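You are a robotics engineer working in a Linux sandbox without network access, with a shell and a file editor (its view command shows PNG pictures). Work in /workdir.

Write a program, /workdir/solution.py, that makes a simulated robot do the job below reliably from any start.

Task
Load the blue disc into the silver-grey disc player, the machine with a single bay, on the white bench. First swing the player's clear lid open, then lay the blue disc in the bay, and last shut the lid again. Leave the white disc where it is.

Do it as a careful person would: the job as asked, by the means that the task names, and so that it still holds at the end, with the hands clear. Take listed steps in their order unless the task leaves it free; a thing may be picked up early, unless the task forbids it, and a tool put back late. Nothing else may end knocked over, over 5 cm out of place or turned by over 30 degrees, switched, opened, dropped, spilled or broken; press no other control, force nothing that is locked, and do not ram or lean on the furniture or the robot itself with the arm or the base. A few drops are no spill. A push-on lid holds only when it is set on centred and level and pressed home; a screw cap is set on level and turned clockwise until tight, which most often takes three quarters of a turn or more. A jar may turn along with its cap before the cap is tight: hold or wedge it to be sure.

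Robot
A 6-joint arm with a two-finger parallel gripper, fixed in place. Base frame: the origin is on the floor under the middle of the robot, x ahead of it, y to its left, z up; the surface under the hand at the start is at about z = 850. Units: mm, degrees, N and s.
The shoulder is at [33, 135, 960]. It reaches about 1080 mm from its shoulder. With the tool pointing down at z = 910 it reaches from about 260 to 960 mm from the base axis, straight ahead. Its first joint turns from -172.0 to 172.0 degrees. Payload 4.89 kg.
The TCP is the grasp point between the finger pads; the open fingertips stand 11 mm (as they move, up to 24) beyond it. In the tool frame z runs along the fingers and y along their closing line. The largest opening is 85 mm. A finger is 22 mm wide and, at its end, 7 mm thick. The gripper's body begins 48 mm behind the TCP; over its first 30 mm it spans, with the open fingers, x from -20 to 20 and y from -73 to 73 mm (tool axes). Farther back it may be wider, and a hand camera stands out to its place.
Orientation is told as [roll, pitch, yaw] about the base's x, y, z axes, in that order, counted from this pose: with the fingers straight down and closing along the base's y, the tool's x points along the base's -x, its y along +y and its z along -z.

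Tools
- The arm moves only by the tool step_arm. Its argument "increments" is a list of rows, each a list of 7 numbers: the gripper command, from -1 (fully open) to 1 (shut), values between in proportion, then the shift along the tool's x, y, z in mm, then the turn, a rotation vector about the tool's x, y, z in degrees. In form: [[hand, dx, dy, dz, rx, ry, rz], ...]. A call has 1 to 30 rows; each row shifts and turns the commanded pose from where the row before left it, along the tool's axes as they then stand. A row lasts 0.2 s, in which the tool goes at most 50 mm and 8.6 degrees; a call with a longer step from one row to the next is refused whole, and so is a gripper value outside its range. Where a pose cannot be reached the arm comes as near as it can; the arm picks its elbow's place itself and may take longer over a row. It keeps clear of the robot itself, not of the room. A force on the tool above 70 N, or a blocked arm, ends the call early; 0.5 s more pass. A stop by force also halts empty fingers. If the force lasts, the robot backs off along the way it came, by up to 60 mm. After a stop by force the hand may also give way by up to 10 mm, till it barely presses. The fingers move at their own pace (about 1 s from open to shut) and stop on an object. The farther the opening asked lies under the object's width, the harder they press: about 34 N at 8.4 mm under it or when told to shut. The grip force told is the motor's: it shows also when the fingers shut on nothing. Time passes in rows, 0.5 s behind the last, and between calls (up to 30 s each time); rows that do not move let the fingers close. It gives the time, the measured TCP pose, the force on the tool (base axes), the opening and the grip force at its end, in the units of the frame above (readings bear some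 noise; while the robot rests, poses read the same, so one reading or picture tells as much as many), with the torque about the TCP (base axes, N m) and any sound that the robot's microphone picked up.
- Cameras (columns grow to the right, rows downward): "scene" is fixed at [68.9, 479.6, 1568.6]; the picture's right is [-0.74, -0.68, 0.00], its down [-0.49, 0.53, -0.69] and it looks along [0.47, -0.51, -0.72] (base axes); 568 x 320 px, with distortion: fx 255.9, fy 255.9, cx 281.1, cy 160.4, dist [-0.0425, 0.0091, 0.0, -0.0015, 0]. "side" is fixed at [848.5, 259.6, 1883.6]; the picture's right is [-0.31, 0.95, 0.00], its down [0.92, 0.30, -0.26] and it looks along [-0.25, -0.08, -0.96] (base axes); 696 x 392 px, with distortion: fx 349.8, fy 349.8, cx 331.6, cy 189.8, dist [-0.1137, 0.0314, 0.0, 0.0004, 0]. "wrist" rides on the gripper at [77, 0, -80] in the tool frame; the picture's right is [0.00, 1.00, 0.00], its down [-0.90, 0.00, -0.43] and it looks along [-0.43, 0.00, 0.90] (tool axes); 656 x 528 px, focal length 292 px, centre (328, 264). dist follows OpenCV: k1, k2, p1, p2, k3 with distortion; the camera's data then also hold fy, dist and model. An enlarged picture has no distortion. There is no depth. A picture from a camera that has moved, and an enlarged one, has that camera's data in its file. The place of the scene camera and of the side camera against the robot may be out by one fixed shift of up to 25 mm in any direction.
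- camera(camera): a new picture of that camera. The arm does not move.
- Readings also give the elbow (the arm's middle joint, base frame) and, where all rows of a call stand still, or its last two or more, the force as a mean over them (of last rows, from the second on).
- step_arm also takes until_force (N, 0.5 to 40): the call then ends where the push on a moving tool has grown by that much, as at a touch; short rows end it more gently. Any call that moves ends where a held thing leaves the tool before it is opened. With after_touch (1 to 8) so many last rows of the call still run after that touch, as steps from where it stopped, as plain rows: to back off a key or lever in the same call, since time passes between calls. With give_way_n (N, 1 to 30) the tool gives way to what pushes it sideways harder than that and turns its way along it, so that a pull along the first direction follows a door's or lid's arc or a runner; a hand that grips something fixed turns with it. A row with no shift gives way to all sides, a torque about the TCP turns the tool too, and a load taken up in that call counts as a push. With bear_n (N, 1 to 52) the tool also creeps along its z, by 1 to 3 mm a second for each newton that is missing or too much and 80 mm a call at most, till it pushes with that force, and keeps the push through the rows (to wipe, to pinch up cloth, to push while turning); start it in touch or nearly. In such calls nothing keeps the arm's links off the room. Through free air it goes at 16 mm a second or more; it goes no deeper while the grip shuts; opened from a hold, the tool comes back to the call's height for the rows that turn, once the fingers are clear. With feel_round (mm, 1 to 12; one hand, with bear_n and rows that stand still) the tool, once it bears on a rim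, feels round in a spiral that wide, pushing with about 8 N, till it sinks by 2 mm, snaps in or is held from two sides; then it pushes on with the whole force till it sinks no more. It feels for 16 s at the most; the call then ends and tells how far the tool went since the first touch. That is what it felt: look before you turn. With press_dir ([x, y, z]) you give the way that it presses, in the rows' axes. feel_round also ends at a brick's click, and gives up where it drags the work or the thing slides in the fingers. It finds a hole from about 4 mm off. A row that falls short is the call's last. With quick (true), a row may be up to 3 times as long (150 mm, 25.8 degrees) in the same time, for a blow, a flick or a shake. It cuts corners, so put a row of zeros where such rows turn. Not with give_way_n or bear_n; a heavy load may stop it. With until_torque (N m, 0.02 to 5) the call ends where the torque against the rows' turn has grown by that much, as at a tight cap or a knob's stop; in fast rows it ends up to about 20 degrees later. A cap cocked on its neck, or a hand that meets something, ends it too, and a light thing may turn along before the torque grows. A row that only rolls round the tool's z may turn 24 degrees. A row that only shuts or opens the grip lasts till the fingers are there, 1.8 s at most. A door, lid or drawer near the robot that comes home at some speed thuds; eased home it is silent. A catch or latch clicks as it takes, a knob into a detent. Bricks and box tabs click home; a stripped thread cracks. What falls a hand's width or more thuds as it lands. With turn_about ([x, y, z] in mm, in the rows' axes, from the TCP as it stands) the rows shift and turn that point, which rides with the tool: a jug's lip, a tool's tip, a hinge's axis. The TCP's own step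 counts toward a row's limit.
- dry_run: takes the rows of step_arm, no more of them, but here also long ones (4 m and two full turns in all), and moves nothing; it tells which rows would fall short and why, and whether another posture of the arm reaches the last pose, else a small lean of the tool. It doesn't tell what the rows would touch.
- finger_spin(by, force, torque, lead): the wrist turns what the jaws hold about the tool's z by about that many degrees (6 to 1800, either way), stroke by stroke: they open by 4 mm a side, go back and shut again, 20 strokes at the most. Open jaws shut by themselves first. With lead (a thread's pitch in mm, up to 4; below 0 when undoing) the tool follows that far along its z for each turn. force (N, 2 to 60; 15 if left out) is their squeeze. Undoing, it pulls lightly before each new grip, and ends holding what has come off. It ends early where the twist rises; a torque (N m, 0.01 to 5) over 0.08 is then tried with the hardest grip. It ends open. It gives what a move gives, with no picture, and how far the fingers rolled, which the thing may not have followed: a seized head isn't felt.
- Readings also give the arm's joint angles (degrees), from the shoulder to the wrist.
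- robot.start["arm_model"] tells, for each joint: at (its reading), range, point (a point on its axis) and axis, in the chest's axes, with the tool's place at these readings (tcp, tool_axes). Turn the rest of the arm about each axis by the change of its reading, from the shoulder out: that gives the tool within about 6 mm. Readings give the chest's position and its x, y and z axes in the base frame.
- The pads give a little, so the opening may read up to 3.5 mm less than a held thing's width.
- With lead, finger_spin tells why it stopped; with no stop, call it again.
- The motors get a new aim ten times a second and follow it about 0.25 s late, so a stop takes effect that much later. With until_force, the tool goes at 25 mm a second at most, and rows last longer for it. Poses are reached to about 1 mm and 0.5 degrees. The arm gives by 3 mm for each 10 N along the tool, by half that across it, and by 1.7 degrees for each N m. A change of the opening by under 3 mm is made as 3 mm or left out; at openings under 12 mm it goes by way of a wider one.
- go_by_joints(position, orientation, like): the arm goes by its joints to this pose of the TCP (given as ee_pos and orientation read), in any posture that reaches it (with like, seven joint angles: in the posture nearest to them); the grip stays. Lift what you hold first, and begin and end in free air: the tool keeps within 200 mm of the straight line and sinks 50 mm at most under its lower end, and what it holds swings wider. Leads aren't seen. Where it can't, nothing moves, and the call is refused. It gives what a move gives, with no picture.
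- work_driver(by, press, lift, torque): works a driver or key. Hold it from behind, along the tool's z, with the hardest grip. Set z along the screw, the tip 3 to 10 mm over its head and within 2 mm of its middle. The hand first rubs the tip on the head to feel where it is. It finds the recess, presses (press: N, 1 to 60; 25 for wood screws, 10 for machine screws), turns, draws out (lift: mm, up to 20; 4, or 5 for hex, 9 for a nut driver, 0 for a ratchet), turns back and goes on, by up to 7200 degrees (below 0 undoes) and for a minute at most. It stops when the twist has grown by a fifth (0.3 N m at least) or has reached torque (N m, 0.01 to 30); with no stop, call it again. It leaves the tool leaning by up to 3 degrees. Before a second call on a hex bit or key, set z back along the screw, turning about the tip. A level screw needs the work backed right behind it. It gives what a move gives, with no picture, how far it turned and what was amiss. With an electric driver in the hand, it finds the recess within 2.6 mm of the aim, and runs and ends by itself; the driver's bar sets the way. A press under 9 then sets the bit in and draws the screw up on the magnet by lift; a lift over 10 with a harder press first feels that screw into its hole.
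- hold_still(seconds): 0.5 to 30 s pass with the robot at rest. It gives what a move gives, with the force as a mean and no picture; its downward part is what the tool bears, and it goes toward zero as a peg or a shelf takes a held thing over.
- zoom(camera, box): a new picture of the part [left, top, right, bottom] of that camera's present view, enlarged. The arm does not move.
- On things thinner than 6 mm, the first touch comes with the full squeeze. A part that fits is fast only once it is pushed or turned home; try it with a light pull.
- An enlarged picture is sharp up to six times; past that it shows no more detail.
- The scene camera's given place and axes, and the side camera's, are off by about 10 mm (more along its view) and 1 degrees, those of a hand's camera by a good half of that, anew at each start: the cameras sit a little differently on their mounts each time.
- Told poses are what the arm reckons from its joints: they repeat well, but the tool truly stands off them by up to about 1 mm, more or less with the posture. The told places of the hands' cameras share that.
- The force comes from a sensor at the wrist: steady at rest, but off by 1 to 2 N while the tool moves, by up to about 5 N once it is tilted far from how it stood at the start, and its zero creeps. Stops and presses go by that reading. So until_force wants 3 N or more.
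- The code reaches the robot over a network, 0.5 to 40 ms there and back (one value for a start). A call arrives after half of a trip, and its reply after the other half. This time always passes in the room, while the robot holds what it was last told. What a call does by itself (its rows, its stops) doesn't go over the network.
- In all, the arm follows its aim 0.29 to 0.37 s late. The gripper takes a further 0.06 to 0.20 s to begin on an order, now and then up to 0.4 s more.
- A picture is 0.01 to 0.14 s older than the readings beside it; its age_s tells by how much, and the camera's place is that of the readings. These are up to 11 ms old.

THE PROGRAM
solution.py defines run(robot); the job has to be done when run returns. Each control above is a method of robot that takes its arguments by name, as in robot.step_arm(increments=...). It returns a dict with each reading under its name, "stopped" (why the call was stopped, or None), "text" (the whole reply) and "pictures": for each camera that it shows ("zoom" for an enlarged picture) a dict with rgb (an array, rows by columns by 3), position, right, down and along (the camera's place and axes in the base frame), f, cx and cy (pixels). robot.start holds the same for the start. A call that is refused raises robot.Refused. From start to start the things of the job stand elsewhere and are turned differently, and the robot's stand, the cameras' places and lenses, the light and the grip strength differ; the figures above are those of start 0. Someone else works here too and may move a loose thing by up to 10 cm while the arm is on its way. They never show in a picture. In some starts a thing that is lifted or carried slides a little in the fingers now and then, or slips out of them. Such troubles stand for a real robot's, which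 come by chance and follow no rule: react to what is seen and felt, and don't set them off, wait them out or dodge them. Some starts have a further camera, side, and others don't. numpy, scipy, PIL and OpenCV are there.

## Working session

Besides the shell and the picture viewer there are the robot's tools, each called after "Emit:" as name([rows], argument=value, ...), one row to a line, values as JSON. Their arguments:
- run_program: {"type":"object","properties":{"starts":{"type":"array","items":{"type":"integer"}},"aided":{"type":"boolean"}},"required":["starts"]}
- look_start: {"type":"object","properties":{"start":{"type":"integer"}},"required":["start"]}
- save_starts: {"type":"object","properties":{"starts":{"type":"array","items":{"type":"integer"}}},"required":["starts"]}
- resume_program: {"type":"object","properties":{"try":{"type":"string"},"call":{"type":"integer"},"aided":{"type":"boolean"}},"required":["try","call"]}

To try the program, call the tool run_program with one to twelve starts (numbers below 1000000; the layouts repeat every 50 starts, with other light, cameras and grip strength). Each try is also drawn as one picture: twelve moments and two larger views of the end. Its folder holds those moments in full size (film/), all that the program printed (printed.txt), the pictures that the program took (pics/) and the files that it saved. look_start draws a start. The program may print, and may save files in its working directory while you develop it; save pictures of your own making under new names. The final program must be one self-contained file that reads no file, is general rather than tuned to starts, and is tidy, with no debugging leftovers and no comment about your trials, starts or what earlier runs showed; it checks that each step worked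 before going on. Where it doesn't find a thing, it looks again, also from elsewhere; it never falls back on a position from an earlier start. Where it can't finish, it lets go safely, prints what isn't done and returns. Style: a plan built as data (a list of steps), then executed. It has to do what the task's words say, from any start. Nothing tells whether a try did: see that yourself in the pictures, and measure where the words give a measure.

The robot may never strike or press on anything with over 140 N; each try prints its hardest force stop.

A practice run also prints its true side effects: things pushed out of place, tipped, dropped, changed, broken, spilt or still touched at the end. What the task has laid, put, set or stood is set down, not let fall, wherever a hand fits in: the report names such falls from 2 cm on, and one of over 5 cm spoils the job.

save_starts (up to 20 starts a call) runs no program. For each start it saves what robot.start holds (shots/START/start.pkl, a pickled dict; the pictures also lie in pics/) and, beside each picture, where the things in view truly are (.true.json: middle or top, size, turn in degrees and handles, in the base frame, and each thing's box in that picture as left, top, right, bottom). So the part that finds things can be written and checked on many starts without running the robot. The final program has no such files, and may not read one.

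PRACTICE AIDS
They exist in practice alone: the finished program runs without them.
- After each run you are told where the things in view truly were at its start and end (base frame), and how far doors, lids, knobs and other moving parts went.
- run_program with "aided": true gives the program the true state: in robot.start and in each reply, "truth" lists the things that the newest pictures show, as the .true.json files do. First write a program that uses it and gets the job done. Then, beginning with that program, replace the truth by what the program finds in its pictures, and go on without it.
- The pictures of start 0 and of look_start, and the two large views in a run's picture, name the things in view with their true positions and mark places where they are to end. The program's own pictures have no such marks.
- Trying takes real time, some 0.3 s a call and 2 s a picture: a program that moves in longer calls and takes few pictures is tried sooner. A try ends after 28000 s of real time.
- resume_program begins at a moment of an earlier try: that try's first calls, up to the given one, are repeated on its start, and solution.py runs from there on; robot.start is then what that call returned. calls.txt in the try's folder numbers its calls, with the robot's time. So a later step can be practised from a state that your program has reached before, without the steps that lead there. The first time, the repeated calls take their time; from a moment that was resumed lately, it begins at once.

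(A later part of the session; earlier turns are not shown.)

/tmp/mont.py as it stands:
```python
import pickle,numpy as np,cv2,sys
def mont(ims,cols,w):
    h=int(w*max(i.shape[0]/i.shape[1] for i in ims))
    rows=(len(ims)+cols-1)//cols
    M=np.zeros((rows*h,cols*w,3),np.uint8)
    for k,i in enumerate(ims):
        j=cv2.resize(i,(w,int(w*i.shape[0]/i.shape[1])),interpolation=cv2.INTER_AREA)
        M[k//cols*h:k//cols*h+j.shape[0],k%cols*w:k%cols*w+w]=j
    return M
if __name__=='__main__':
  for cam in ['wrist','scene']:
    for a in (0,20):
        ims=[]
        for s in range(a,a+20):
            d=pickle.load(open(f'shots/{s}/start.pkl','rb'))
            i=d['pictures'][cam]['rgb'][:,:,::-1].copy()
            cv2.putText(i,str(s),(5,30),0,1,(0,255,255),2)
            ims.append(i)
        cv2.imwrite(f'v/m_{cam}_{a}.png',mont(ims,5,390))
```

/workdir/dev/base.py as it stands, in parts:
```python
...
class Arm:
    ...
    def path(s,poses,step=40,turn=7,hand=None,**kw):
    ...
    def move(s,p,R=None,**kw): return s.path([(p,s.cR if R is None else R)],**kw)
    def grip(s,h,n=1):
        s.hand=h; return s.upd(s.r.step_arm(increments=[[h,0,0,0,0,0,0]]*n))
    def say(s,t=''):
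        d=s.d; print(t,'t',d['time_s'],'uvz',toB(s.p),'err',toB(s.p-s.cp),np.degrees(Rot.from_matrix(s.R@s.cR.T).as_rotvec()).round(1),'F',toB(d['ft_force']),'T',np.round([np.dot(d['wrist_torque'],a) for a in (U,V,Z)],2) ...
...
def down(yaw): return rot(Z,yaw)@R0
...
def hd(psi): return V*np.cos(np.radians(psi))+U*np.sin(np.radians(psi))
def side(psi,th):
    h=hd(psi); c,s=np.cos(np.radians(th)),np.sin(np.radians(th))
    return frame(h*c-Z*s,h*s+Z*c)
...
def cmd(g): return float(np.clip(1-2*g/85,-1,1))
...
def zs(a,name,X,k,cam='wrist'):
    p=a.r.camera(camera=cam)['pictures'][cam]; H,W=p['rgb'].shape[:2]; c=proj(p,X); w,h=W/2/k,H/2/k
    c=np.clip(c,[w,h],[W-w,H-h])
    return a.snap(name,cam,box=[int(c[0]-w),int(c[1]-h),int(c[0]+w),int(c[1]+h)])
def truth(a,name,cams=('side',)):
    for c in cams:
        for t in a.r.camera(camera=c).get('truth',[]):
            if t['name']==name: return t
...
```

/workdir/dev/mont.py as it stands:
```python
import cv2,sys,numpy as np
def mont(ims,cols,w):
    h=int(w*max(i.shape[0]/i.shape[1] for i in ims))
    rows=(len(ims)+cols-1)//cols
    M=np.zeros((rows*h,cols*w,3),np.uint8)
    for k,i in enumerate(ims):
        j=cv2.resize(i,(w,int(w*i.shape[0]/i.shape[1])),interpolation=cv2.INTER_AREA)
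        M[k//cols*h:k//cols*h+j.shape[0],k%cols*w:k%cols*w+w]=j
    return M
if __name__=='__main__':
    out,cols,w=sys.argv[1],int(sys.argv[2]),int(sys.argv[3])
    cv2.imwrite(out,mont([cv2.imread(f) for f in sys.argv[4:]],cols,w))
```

Emit:
resume_program(try="runs/008_start1", call=60, aided=true)

```text
start 1: the program ran to its end; ended at 90 s after 35 calls; force stops 0; side effects: none; picture: runs/009_start1/film.png
truly, at the start (base frame, mm): player lid middle [800.0, 234.0, 936.0], turned to -0.0 degrees (shut 0.0, open 100.0); master disc middle [501.0, 50.0, 851.0], turned 143.0 degrees; player bay top [803.0, 237.0, 910.0], turned -45.0 degrees; copier start button middle [520.0, 336.0, 928.0], slid to -0.0 (shut 0.0, open 3.0)
truly, at the end (base frame, mm): player lid middle [868.0, 302.0, 1019.0], turned to 98.6 degrees (shut 0.0, open 100.0); master disc middle [806.0, 236.0, 921.0], turned 84.0 degrees; player bay top [803.0, 237.0, 910.0], turned -45.0 degrees; player play button middle [681.0, 186.0, 913.0], slid to -0.0 (shut 0.0, open 3.0); player skip button middle [716.0, 151.0, 913.0], slid to -0.0 (shut 0.0, open 3.0); player stop button middle [752.0, 115.0, 913.0], slid to -0.0 (shut 0.0, open 3.0); disc player middle [817.0, 180.0, 891.0], turned -45.0 degrees; disc copy lid middle [598.0, 438.0, 951.0], turned to -0.0 degrees (shut 0.0, open 100.0); player power switch middle [907.0, 139.0, 916.0], slid to 0.0 (shut 0.0, open 14.0); player mains cord middle [946.0, 285.0, 876.0]; store bench second drawer middle [559.0, 106.0, 727.0], slid to 0.0 (shut 0.0, open 360.0); disc copier middle [506.0, 477.0, 898.0], turned -45.0 degrees; player mains plug middle [1033.0, 290.0, 905.0], turned -45.0 degrees; blank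 disc middle [364.0, 223.0, 851.0], turned -45.0 degrees; copier mains plug middle [729.0, 594.0, 905.0], turned -45.0 degrees; copier mains cord middle [642.0, 589.0, 876.0]
truly, parts that move: player lid turns from 0 (shut) to 100 (open) degrees: -0 at the start, -0 to 98.6 on the way, 98.6 at the end; copier start button slides from 0 (shut) to 3 (open) mm: -0 at the start, -0 to -0 on the way, -0 at the end; player skip button slides from 0 (shut) to 3 (open) mm: -0 at the start, -0 to -0 on the way, -0 at the end; player stop button slides from 0 (shut) to 3 (open) mm: -0 at the start, -0 to -0 on the way, -0 at the end; player play button slides from 0 (shut) to 3 (open) mm: -0 at the start, -0 to -0 on the way, -0 at the end; player power switch slides from 0 (shut) to 14 (open) mm: 0 at the start, 0 to 0 on the way, 0 at the end; disc copy lid turns from 0 (shut) to 100 (open) degrees: -0 at the start, -0 to -0 on the way, -0 at the end; store bench second drawer slides from 0 (shut) to 360 (open) mm: 0 at the start, 0 to 0 on the way, 0 at the end
over t 74.7 uvz [ 362.5  689.9 1033.8] err [ 0.1 -0.5 -0.1] [-0.3 -0.2  0.2] F [-2.2  3.  -0.7] T [-0.11 -0.23 -0.54] gap 1.2 gf 22.9 J [9, 27, 0, 111, 205, 93, 91] []
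      disc along 4.9 across 1.4 z 95.0 tilt 24 [975.0, 1035.0]
down t 78.1 uvz [362.9 690.  964.5] err [ 0.4 -0.4 -0.4] [-0.3 -0.2  0.3] F [-2.5  2.4 -0.2] T [-0.13 -0.21 -0.5 ] gap 1.2 gf 22.9 J [9, 35, 0, 113, 214, 93, 91] []
      disc along 5.8 across 2.5 z 26.0 tilt 24 [906.0, 966.0]
loose t 80.6 uvz [364.  691.8 969.9] err [-0.  -0.4 -0.5] [-0.3 -0.2  0.3] F [-2.2  2.6 -0.7] T [-0.08 -0.25 -0.51] gap 13.9 gf 0.1 J [9, 35, 0, 112, 213, 93, 91] []
      disc along 4.9 across 1.4 z 25.0 tilt 24 [905.0, 965.0]
low t 82.5 uvz [363.7 690.2 955.8] err [ 1.1 -0.4 -0.1] [-0.1 -0.   0.3] F [-1.1  3.  -0.3] T [-0.25 -0.18 -0.34] gap 13.9 gf 0.0 J [8, 29, 0, 110, 189, 92, 92] []
      disc along 2.8 across 2.3 z 17.0 tilt 16 [907.0, 948.0]
low t 84.4 uvz [362.2 688.7 940.7] err [ 0.7 -0.5  0.9] [ 0.  -0.2  0.2] F [-0.9  2.9  1.4] T [-0.22 -0.16 -0.26] gap 13.6 gf 0.2 J [8, 28, 0, 107, 178, 92, 92] []
      disc along 2.9 across 1.3 z 12.0 tilt 7 [913.0, 930.0]
back t 85.9 uvz [356.7 683.1 945.3] err [ 0.6  0.3 -0.5] [ 0.  -0.1  0.2] F [-0.9  2.5 -0.8] T [-0.19 -0.19 -0.26] gap 13.9 gf 0.1 J [8, 27, 0, 108, 177, 92, 92] []
      disc along 2.9 across 1.3 z 11.0 tilt 10 [910.0, 933.0]
back t 87.7 uvz [350.9 675.1 953.3] err [ 1.1 -0.3  0.1] [ 0.  -0.2  0.2] F [-1.1  2.  -0.1] T [-0.19 -0.18 -0.25] gap 13.9 gf 0.1 J [8, 25, 0, 110, 177, 92, 92] []
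      disc along 2.9 across 1.3 z 11.0 tilt 10 [910.0, 933.0]
back t 89.5 uvz [332.8 654.7 983. ] err [ 0.2 -0.1  0.1] [ 0.  -0.1  0.2] F [-1.3  2.1 -0.6] T [-0.17 -0.23 -0.26] gap 13.9 gf 0.1 J [9, 19, 0, 113, 174, 92, 93] []
      disc along 2.9 across 1.3 z 11.0 tilt 10 [910.0, 933.0]
```

```bash
cd /workdir; python3 dev/mont.py v/a.png 3 600 runs/009_start1/a?.png;  python3 dev/mont.py v/b.png 3 568 runs/009_start1/b?.png; python3 -c "
import cv2,numpy as np
a=cv2.imread('v/a.png');b=cv2.imread('v/b.png');b=cv2.resize(b,(a.shape[1],b.shape[0]*a.shape[1]//b.shape[1]));cv2.imwrite('v/a.png',np.vstack([a,b]))"
```

```text
(no output)
```

View /workdir/v/a.png

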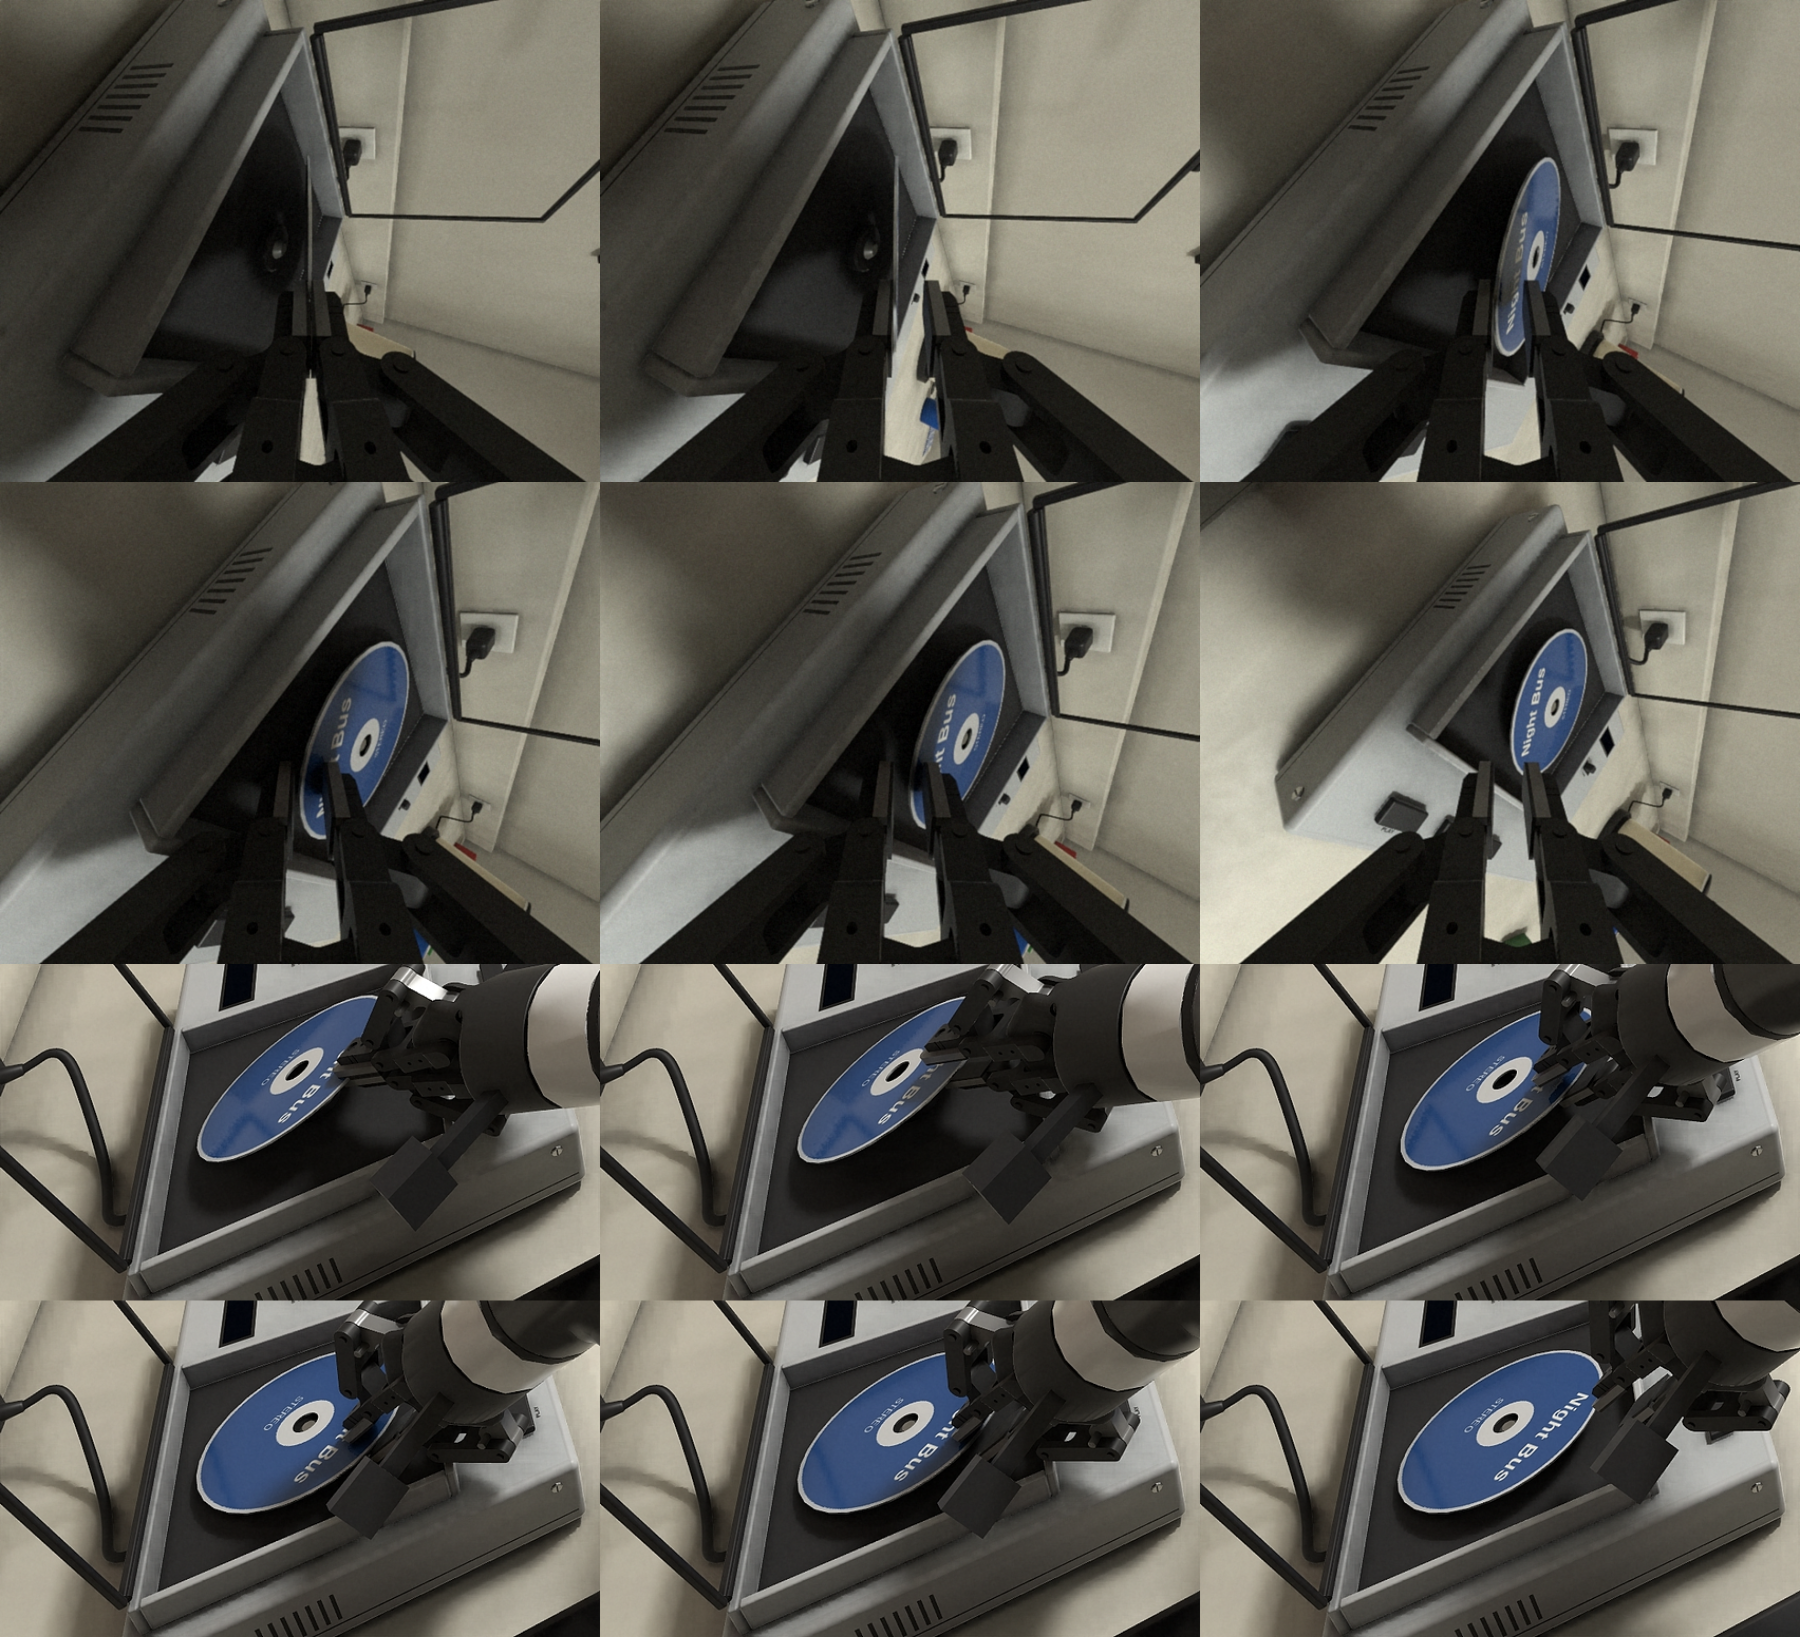

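```bash
cd /workdir; tail -3 runs/009_start1/calls.txt; cat > dev/e1.py <<'E'
bay=np.array([803,237,910.]); EDGE=295
def rel(a,h):
    t=truth(a,'master disc',('side','scene','wrist')); d=np.array(t['centre'])-bay
    print('      disc along %.1f across %.1f z %.1f tilt %s'%(d@h,d@np.cross(h,Z),d[2],t['tilt']),t['foot_top_z'])
def run(robot):
    a=Arm(robot); a.hand=1
    psi=40; h=hd(psi)
    a.move(bay+Z*110-V*20,down(45),hand=-1); a.grip(-1,3); zs(a,'a1',bay+Z*10,6); rel(a,h)
    a.move(bay+Z*110-V*80,down(45)); zs(a,'a2',bay+Z*10,6)
    R=side(psi,90)
    a.move(bay+Z*90+h*74,R,hand=1); a.grip(1,3)
    a.move(bay+Z*20+h*74,R,step=4,until_force=4); a.say('floor')
    a.move(a.p+Z*1); a.say()
    for k in range(10):
        a.move(a.cp-h*1.0,until_force=4); a.say('n'); rel(a,h)
    a.move(a.cp+h*3); a.move(a.cp+Z*60); rel(a,h)
    a.move(bay+Z*110-V*20,down(45),hand=-1); a.grip(-1,3); zs(a,'a3',bay+Z*10,6); rel(a,h)
E
cat dev/base.py dev/e1.py > solution.py
```

```text
93 89.5 s camera
94 89.5 s camera
95 89.6 s zoom
```

Emit:
resume_program(try="runs/009_start1", call=95, aided=true)

```text
start 1: the program ran to its end; ended at 120 s after 40 calls; force stops 0; side effects: none; picture: runs/010_start1/film.png
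truly, at the start (base frame, mm): player lid middle [800.0, 234.0, 936.0], turned to -0.0 degrees (shut 0.0, open 100.0); master disc middle [501.0, 50.0, 851.0], turned 143.0 degrees; player bay top [803.0, 237.0, 910.0], turned -45.0 degrees; copier start button middle [520.0, 336.0, 928.0], slid to -0.0 (shut 0.0, open 3.0)
truly, at the end (base frame, mm): player lid middle [880.0, 312.0, 1019.0], turned to 100.0 degrees (shut 0.0, open 100.0); master disc middle [813.0, 248.0, 921.0], turned 81.0 degrees; player bay top [809.0, 249.0, 910.0], turned -48.0 degrees; player skip button middle [718.0, 168.0, 913.0], slid to -0.0 (shut 0.0, open 3.0); disc player middle [820.0, 192.0, 891.0], turned -48.0 degrees; player stop button middle [751.0, 131.0, 913.0], slid to -0.0 (shut 0.0, open 3.0); player play button middle [685.0, 206.0, 913.0], slid to -0.0 (shut 0.0, open 3.0); player power switch middle [908.0, 146.0, 916.0], slid to 0.0 (shut 0.0, open 14.0); player mains cord middle [951.0, 287.0, 875.0]; player mains plug middle [1033.0, 290.0, 905.0], turned -45.0 degrees; disc copy lid middle [598.0, 438.0, 951.0], turned to -0.0 degrees (shut 0.0, open 100.0); copier start button middle [520.0, 336.0, 928.0], slid to -0.0 (shut 0.0, open 3.0); store bench second drawer middle [559.0, 106.0, 727.0], slid to 0.0 (shut 0.0, open 360.0); copier mains plug middle [729.0, 594.0, 905.0], turned -45.0 degrees; disc copier middle [506.0, 477.0, 898.0], turned -45.0 degrees; copier mains cord middle [642.0, 589.0, 876.0]
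truly, parts that move: player lid turns from 0 (shut) to 100 (open) degrees: -0 at the start, -0 to 100 on the way, 100 at the end; copier start button slides from 0 (shut) to 3 (open) mm: -0 at the start, -0 to -0 on the way, -0 at the end; player skip button slides from 0 (shut) to 3 (open) mm: -0 at the start, -0 to -0 on the way, -0 at the end; player play button slides from 0 (shut) to 3 (open) mm: -0 at the start, -0 to -0 on the way, -0 at the end; player stop button slides from 0 (shut) to 3 (open) mm: -0 at the start, -0 to -0 on the way, -0 at the end; player power switch slides from 0 (shut) to 14 (open) mm: 0 at the start, 0 to 0 on the way, 0 at the end; disc copy lid turns from 0 (shut) to 100 (open) degrees: -0 at the start, -0 to -0 on the way, -0 at the end; store bench second drawer slides from 0 (shut) to 360 (open) mm: 0 at the start, 0 to 0 on the way, 0 at the end
0.1 -0.   0.2] F [-0.5 -1.2 -0.1] T [ 0.05 -0.11  0.12] gap 0.0 gf 23.9 J [7, 53, 0, 32, 87, 89, 91] []
n t 104.9 uvz [ 446.8  791.9 1001.9] err [0.2 0.6 0.1] [-0.2  0.2  0. ] F [ 0.1 -0.3  0.6] T [0.04 0.04 0.03] gap 0.0 gf 23.9 J [7, 53, 0, 32, 87, 89, 91] []
      disc along 10.9 across -10.1 z 11.0 tilt 10 [910.0, 933.0]
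n t 105.7 uvz [ 446.5  791.  1001.2] err [ 0.5  0.5 -0.6] [-0.3  0.3 -0.1] F [-0.6  0.2  0.6] T [-0.04 -0.1  -0.01] gap 0.0 gf 24.2 J [7, 53, 0, 32, 87, 89, 91] []
      disc along 10.9 across -10.1 z 11.0 tilt 10 [910.0, 933.0]
n t 106.5 uvz [ 445.8  790.2 1001. ] err [ 0.5  0.5 -0.8] [-0.3  0.3 -0.1] F [0.5 0.4 0.1] T [-0.05  0.06 -0.01] gap 0.0 gf 24.7 J [7, 53, 0, 33, 88, 89, 91] []
      disc along 10.9 across -10.1 z 11.0 tilt 10 [910.0, 933.0]
n t 107.3 uvz [ 444.3  789.6 1001.1] err [-0.3  0.6 -0.7] [-0.3  0.3 -0.1] F [0.4 0.1 0.1] T [-0.01  0.05 -0.01] gap 0.0 gf 24.2 J [7, 52, 0, 33, 88, 89, 91] []
      disc along 10.9 across -10.1 z 11.0 tilt 10 [910.0, 933.0]
n t 108.2 uvz [ 444.1  788.8 1001.2] err [ 0.   0.6 -0.6] [-0.3  0.3 -0.1] F [0.4 0.4 0.3] T [-0.06  0.06  0.  ] gap 0.0 gf 24.5 J [7, 52, 0, 34, 88, 89, 91] []
      disc along 10.9 across -10.1 z 11.0 tilt 10 [910.0, 933.0]
n t 109.0 uvz [ 443.4  787.9 1001. ] err [-0.   0.4 -0.8] [-0.3  0.3 -0.1] F [0.4 0.3 0. ] T [-0.04  0.06  0.  ] gap 0.0 gf 24.2 J [7, 52, 0, 34, 88, 89, 91] []
      disc along 10.9 across -10.1 z 11.0 tilt 10 [910.0, 933.0]
n t 109.8 uvz [ 443.1  787.1 1000.7] err [ 0.4  0.4 -1.1] [-0.3  0.3 -0.1] F [ 0.   0.7 -0.3] T [-0.1  0.   0. ] gap 0.0 gf 24.6 J [7, 52, 0, 34, 88, 89, 91] []
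      disc along 10.9 across -10.1 z 11.0 tilt 10 [910.0, 933.0]
n t 110.6 uvz [ 442.6  786.3 1001.1] err [ 0.5  0.4 -0.7] [-0.3  0.3 -0.1] F [0.4 0.7 0.4] T [-0.11  0.05  0.  ] gap 0.0 gf 24.2 J [7, 52, 0, 35, 89, 89, 91] []
      disc along 10.9 across -10.1 z 11.0 tilt 10 [910.0, 933.0]
n t 111.5 uvz [ 442.   785.1 1001.2] err [ 0.6 -0.  -0.6] [-0.3  0.3 -0.1] F [-0.2  0.8 -0.2] T [-0.13 -0.03  0.  ] gap 0.0 gf 24.2 J [7, 51, 0, 35, 89, 89, 91] []
      disc along 10.9 across -10.1 z 11.0 tilt 10 [910.0, 933.0]
n t 112.3 uvz [ 440.7  784.9 1001.4] err [-0.1  0.5 -0.4] [-0.3  0.3 -0.1] F [-0.2  0.5 -0.2] T [-0.08 -0.03  0.  ] gap 0.0 gf 24.3 J [7, 51, 0, 36, 89, 89, 91] []
      disc along 10.9 across -10.1 z 11.0 tilt 10 [910.0, 933.0]
      disc along 10.9 across -10.1 z 11.0 tilt 10 [910.0, 933.0]
      disc along 10.9 across -10.1 z 11.0 tilt 10 [910.0, 933.0]
```

```bash
cd /workdir; head -12 runs/010_start1/printed.txt | cut -c1-170; python3 dev/mont.py v/a.png 3 656 runs/010_start1/a?.png runs/010_start1/film/0[2-4]*
```

```text
      disc along 2.9 across 1.3 z 11.0 tilt 10 [910.0, 933.0]
STOP stopped in row 3: the force on the tool changed by as much as was asked; the commanded pose now lies on the row's line, as far along as the tool got
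floor t 103.3 uvz [ 447.2  792.  1000.8] err [0. 0. 0.] [0. 0. 0.] F [-0.1 -1.3  0.8] T [0.15 0.04 0.1 ] gap 0.0 gf 24.0 J [7, 53, 0, 32, 88, 89, 91] []
 t 104.1 uvz [ 447.4  792.6 1001.7] err [ 0.1  0.6 -0.1] [-0.1 -0.   0.2] F [-0.5 -1.2 -0.1] T [ 0.05 -0.11  0.12] gap 0.0 gf 23.9 J [7, 53, 0, 32, 87, 89, 91] []
n t 104.9 uvz [ 446.8  791.9 1001.9] err [0.2 0.6 0.1] [-0.2  0.2  0. ] F [ 0.1 -0.3  0.6] T [0.04 0.04 0.03] gap 0.0 gf 23.9 J [7, 53, 0, 32, 87, 89, 91] []
      disc along 10.9 across -10.1 z 11.0 tilt 10 [910.0, 933.0]
n t 105.7 uvz [ 446.5  791.  1001.2] err [ 0.5  0.5 -0.6] [-0.3  0.3 -0.1] F [-0.6  0.2  0.6] T [-0.04 -0.1  -0.01] gap 0.0 gf 24.2 J [7, 53, 0, 32, 87, 89, 91] []
      disc along 10.9 across -10.1 z 11.0 tilt 10 [910.0, 933.0]
n t 106.5 uvz [ 445.8  790.2 1001. ] err [ 0.5  0.5 -0.8] [-0.3  0.3 -0.1] F [0.5 0.4 0.1] T [-0.05  0.06 -0.01] gap 0.0 gf 24.7 J [7, 53, 0, 33, 88, 89, 91] []
      disc along 10.9 across -10.1 z 11.0 tilt 10 [910.0, 933.0]
n t 107.3 uvz [ 444.3  789.6 1001.1] err [-0.3  0.6 -0.7] [-0.3  0.3 -0.1] F [0.4 0.1 0.1] T [-0.01  0.05 -0.01] gap 0.0 gf 24.2 J [7, 52, 0, 33, 88, 89, 91] []
      disc along 10.9 across -10.1 z 11.0 tilt 10 [910.0, 933.0]
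```

View /workdir/v/a.png

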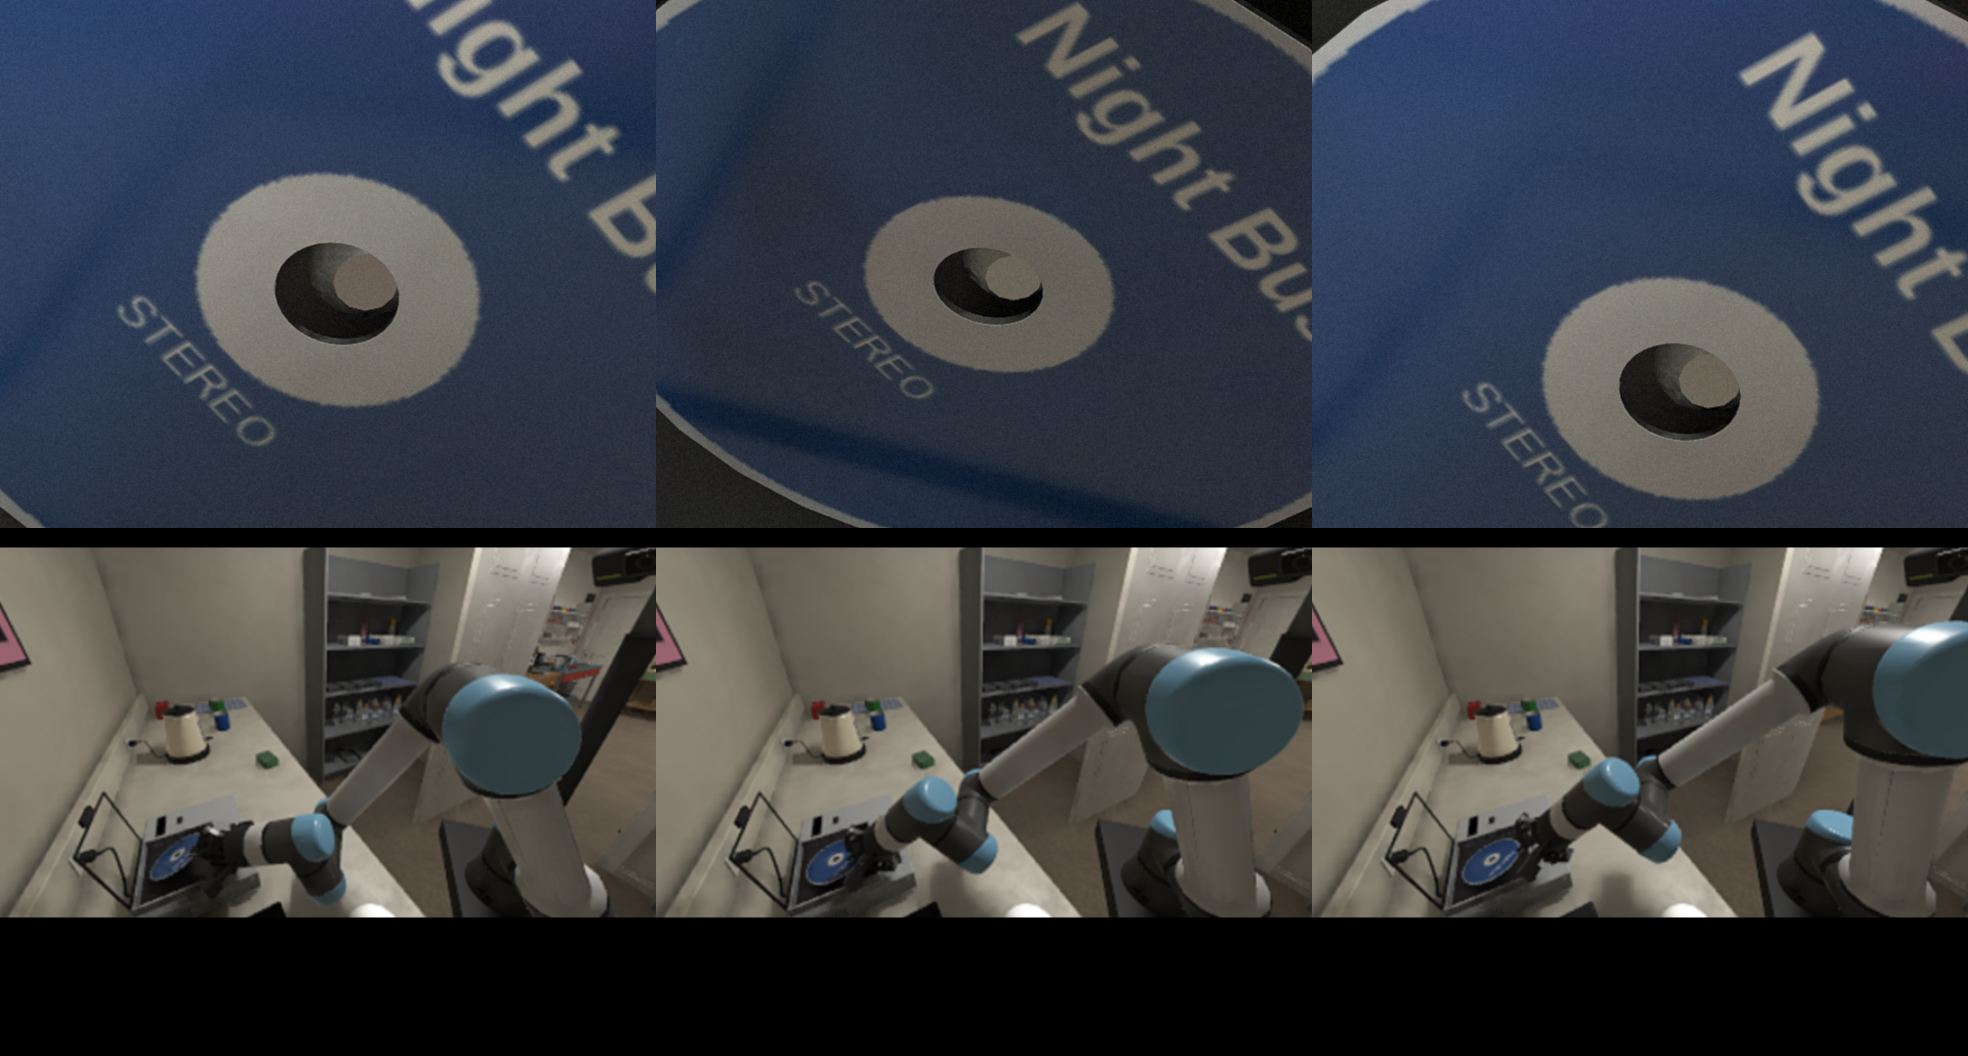

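```bash
cd /workdir; cat > dev/e1.py <<'E'
bay=np.array([803,237,910.]); EDGE=295
def rel(a,h):
    t=truth(a,'master disc',('side','scene','wrist')); d=np.array(t['centre'])-bay
    print('      disc along %.1f across %.1f z %.1f tilt %s'%(d@h,d@np.cross(h,Z),d[2],t['tilt']),t['foot_top_z'])
def run(robot):
    a=Arm(robot); a.hand=1
    psi=40; h=hd(psi); th=24; reach=70
    def pose(rim,th,g):
        R=side(psi,th); return rim-R[:,2]*(reach-60)+R[:,1]*g/2,R
    far=bay+h*57.5+Z*1-np.cross(h,Z)*1.5
    def rim(al): return far-h*120*np.cos(np.radians(al))+Z*120*np.sin(np.radians(al))
    a.path([pose(rim(th)+Z*70,th,0)],step=20,turn=5); a.say('over'); rel(a,h)
    a.path([pose(rim(th)+Z*1,th,0)],step=8,until_force=4); a.say('down'); rel(a,h)
    a.path([pose(rim(th)+Z*1,th,12)],hand=cmd(14)); a.grip(a.hand,2); a.say('loose'); rel(a,h)
    a.path([pose(rim(16),35,14)],step=5,turn=3,until_force=4); a.say('low'); rel(a,h)
    a.path([pose(rim(10),42,16)],hand=cmd(17),step=3,turn=3,until_force=4); a.say('low'); rel(a,h)
    a.path([pose(rim(7),45,18)],hand=cmd(20),step=3,turn=3,until_force=4); a.say('low'); rel(a,h)
    a.move(a.cp-a.cR[:,2]*8-h*3,step=3,until_force=4); a.say('back'); rel(a,h)
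    a.move(a.cp-a.cR[:,2]*10-h*3,step=3,until_force=4); a.say('back'); rel(a,h)
    a.move(a.cp-a.cR[:,2]*40,step=8); a.say('back'); rel(a,h)
    a.move(bay+Z*110-V*20,down(45),hand=-1); a.grip(-1,3); zs(a,'a1',bay+Z*10,6); rel(a,h)
    a.move(bay+Z*110-V*80,down(45)); zs(a,'a2',bay+Z*10,6); zs(a,'a3',bay+Z*10,2)
E
cat dev/base.py dev/e1.py > solution.py
```

```text
(no output)
```

Emit:
resume_program(try="runs/008_start1", call=60, aided=true)

```text
start 1: the program ran to its end; ended at 97 s after 29 calls; force stops 0; side effects: none; picture: runs/011_start1/film.png
truly, at the start (base frame, mm): player lid middle [800.0, 234.0, 936.0], turned to -0.0 degrees (shut 0.0, open 100.0); master disc middle [501.0, 50.0, 851.0], turned 143.0 degrees; player bay top [803.0, 237.0, 910.0], turned -45.0 degrees; copier start button middle [520.0, 336.0, 928.0], slid to -0.0 (shut 0.0, open 3.0)
truly, at the end (base frame, mm): player lid middle [868.0, 302.0, 1019.0], turned to 98.6 degrees (shut 0.0, open 100.0); master disc middle [803.0, 236.0, 919.0], turned 83.0 degrees; player bay top [803.0, 237.0, 910.0], turned -45.0 degrees; player skip button middle [716.0, 151.0, 913.0], slid to -0.0 (shut 0.0, open 3.0); player stop button middle [752.0, 115.0, 913.0], slid to -0.0 (shut 0.0, open 3.0); player play button middle [681.0, 186.0, 913.0], slid to -0.0 (shut 0.0, open 3.0); disc player middle [817.0, 180.0, 891.0], turned -45.0 degrees; player power switch middle [907.0, 139.0, 916.0], slid to 0.0 (shut 0.0, open 14.0); player mains cord middle [946.0, 285.0, 876.0]; copier start button middle [520.0, 336.0, 928.0], slid to -0.0 (shut 0.0, open 3.0); disc copy lid middle [598.0, 438.0, 951.0], turned to -0.0 degrees (shut 0.0, open 100.0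); player mains plug middle [1033.0, 290.0, 905.0], turned -45.0 degrees; store bench second drawer middle [559.0, 106.0, 727.0], slid to 0.0 (shut 0.0, open 360.0); disc copier middle [506.0, 477.0, 898.0], turned -45.0 degrees; blank disc middle [364.0, 223.0, 851.0], turned -45.0 degrees; copier mains plug middle [729.0, 594.0, 905.0], turned -45.0 degrees
truly, parts that move: player lid turns from 0 (shut) to 100 (open) degrees: -0 at the start, -0 to 98.6 on the way, 98.6 at the end; copier start button slides from 0 (shut) to 3 (open) mm: -0 at the start, -0 to -0 on the way, -0 at the end; player skip button slides from 0 (shut) to 3 (open) mm: -0 at the start, -0 to -0 on the way, -0 at the end; player play button slides from 0 (shut) to 3 (open) mm: -0 at the start, -0 to -0 on the way, -0 at the end; player stop button slides from 0 (shut) to 3 (open) mm: -0 at the start, -0 to -0 on the way, -0 at the end; player power switch slides from 0 (shut) to 14 (open) mm: 0 at the start, 0 to 0 on the way, 0 at the end; disc copy lid turns from 0 (shut) to 100 (open) degrees: -0 at the start, -0 to -0 on the way, -0 at the end; store bench second drawer slides from 0 (shut) to 360 (open) mm: 0 at the start, 0 to 0 on the way, 0 at the end
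over t 74.7 uvz [ 360.2  688.9 1033.8] err [ 0.5 -0.6 -0.1] [-0.2 -0.2  0.2] F [-2.1  2.9 -0.8] T [-0.09 -0.23 -0.52] gap 1.2 gf 22.9 J [9, 27, 0, 112, 205, 94, 91] []
      disc along 3.0 across 0.3 z 95.0 tilt 24 [975.0, 1035.0]
down t 78.1 uvz [360.  689.4 964.7] err [ 0.3 -0.1 -0.2] [-0.2 -0.2  0.3] F [-2.5  2.7 -0.1] T [-0.16 -0.2  -0.53] gap 1.2 gf 22.9 J [9, 35, 0, 113, 215, 93, 91] []
      disc along 3.0 across 0.3 z 26.0 tilt 24 [906.0, 966.0]
loose t 80.5 uvz [361.8 690.4 970. ] err [ 0.5 -0.9 -0.4] [-0.2 -0.2  0.3] F [-2.4  2.4 -0.6] T [-0.08 -0.26 -0.53] gap 13.9 gf 0.1 J [9, 35, 0, 113, 214, 93, 91] []
      disc along 3.0 across 0.3 z 25.0 tilt 24 [905.0, 965.0]
low t 81.9 uvz [359.6 687.9 955.8] err [ 0.4 -1.   0.3] [-0.1 -0.2  0.3] F [-1.6  2.8 -0.4] T [-0.18 -0.21 -0.4 ] gap 13.9 gf 0.0 J [9, 30, 0, 112, 198, 93, 92] []
      disc along -0.1 across 1.0 z 17.0 tilt 16 [907.0, 947.0]
STOP stopped in row 4: the force on the tool changed by as much as was asked; the commanded pose now lies on the row's line, as far along as the tool got
low t 83.9 uvz [359.6 687.7 946.4] err [0. 0. 0.] [0. 0. 0.] F [-1.1  3.   0.8] T [-0.2  -0.2  -0.34] gap 16.7 gf 0.0 J [9, 29, 0, 110, 187, 92, 92] []
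      disc along -0.1 across 1.0 z 11.0 tilt 10 [909.0, 934.0]
STOP stopped in row 2: the force on the tool changed by as much as was asked; the commanded pose now lies on the row's line, as far along as the tool got
low t 84.8 uvz [359.6 687.2 947.1] err [0. 0. 0.] [0. 0. 0.] F [-0.6  3.3  1.1] T [-0.21 -0.18 -0.34] gap 19.2 gf 0.2 J [9, 29, 0, 110, 187, 92, 92] []
      disc along -0.1 across 1.0 z 11.0 tilt 9 [910.0, 932.0]
back t 86.3 uvz [353.2 680.9 952.2] err [-0.6  0.5 -0.2] [ 0.  -0.2  0. ] F [-1.   2.3 -0.5] T [-0.16 -0.19 -0.29] gap 19.5 gf 0.1 J [9, 27, 0, 111, 187, 93, 92] []
      disc along -0.1 across 1.0 z 9.0 tilt 0 [918.0, 919.0]
back t 87.9 uvz [347.3 672.7 958.7] err [ 0.1  0.3 -0.4] [ 0.  -0.2 -0.1] F [-1.1  2.1 -0.7] T [-0.13 -0.21 -0.29] gap 19.5 gf 0.1 J [9, 26, 0, 113, 187, 93, 92] []
      disc along -0.1 across 1.0 z 9.0 tilt 0 [918.0, 919.0]
back t 89.5 uvz [327.5 650.3 985.2] err [-0.6  0.9 -0.6] [ 0.  -0.2 -0.1] F [-1.6  2.5 -0.5] T [-0.19 -0.25 -0.36] gap 19.5 gf 0.0 J [9, 20, 0, 116, 185, 93, 92] []
      disc along -0.1 across 1.0 z 9.0 tilt 0 [918.0, 919.0]
      disc along -0.1 across 1.0 z 9.0 tilt 0 [918.0, 919.0]
```

```bash
cd /workdir; python3 dev/mont.py v/a.png 3 656 runs/011_start1/a?.png
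```

```text
(no output)
```

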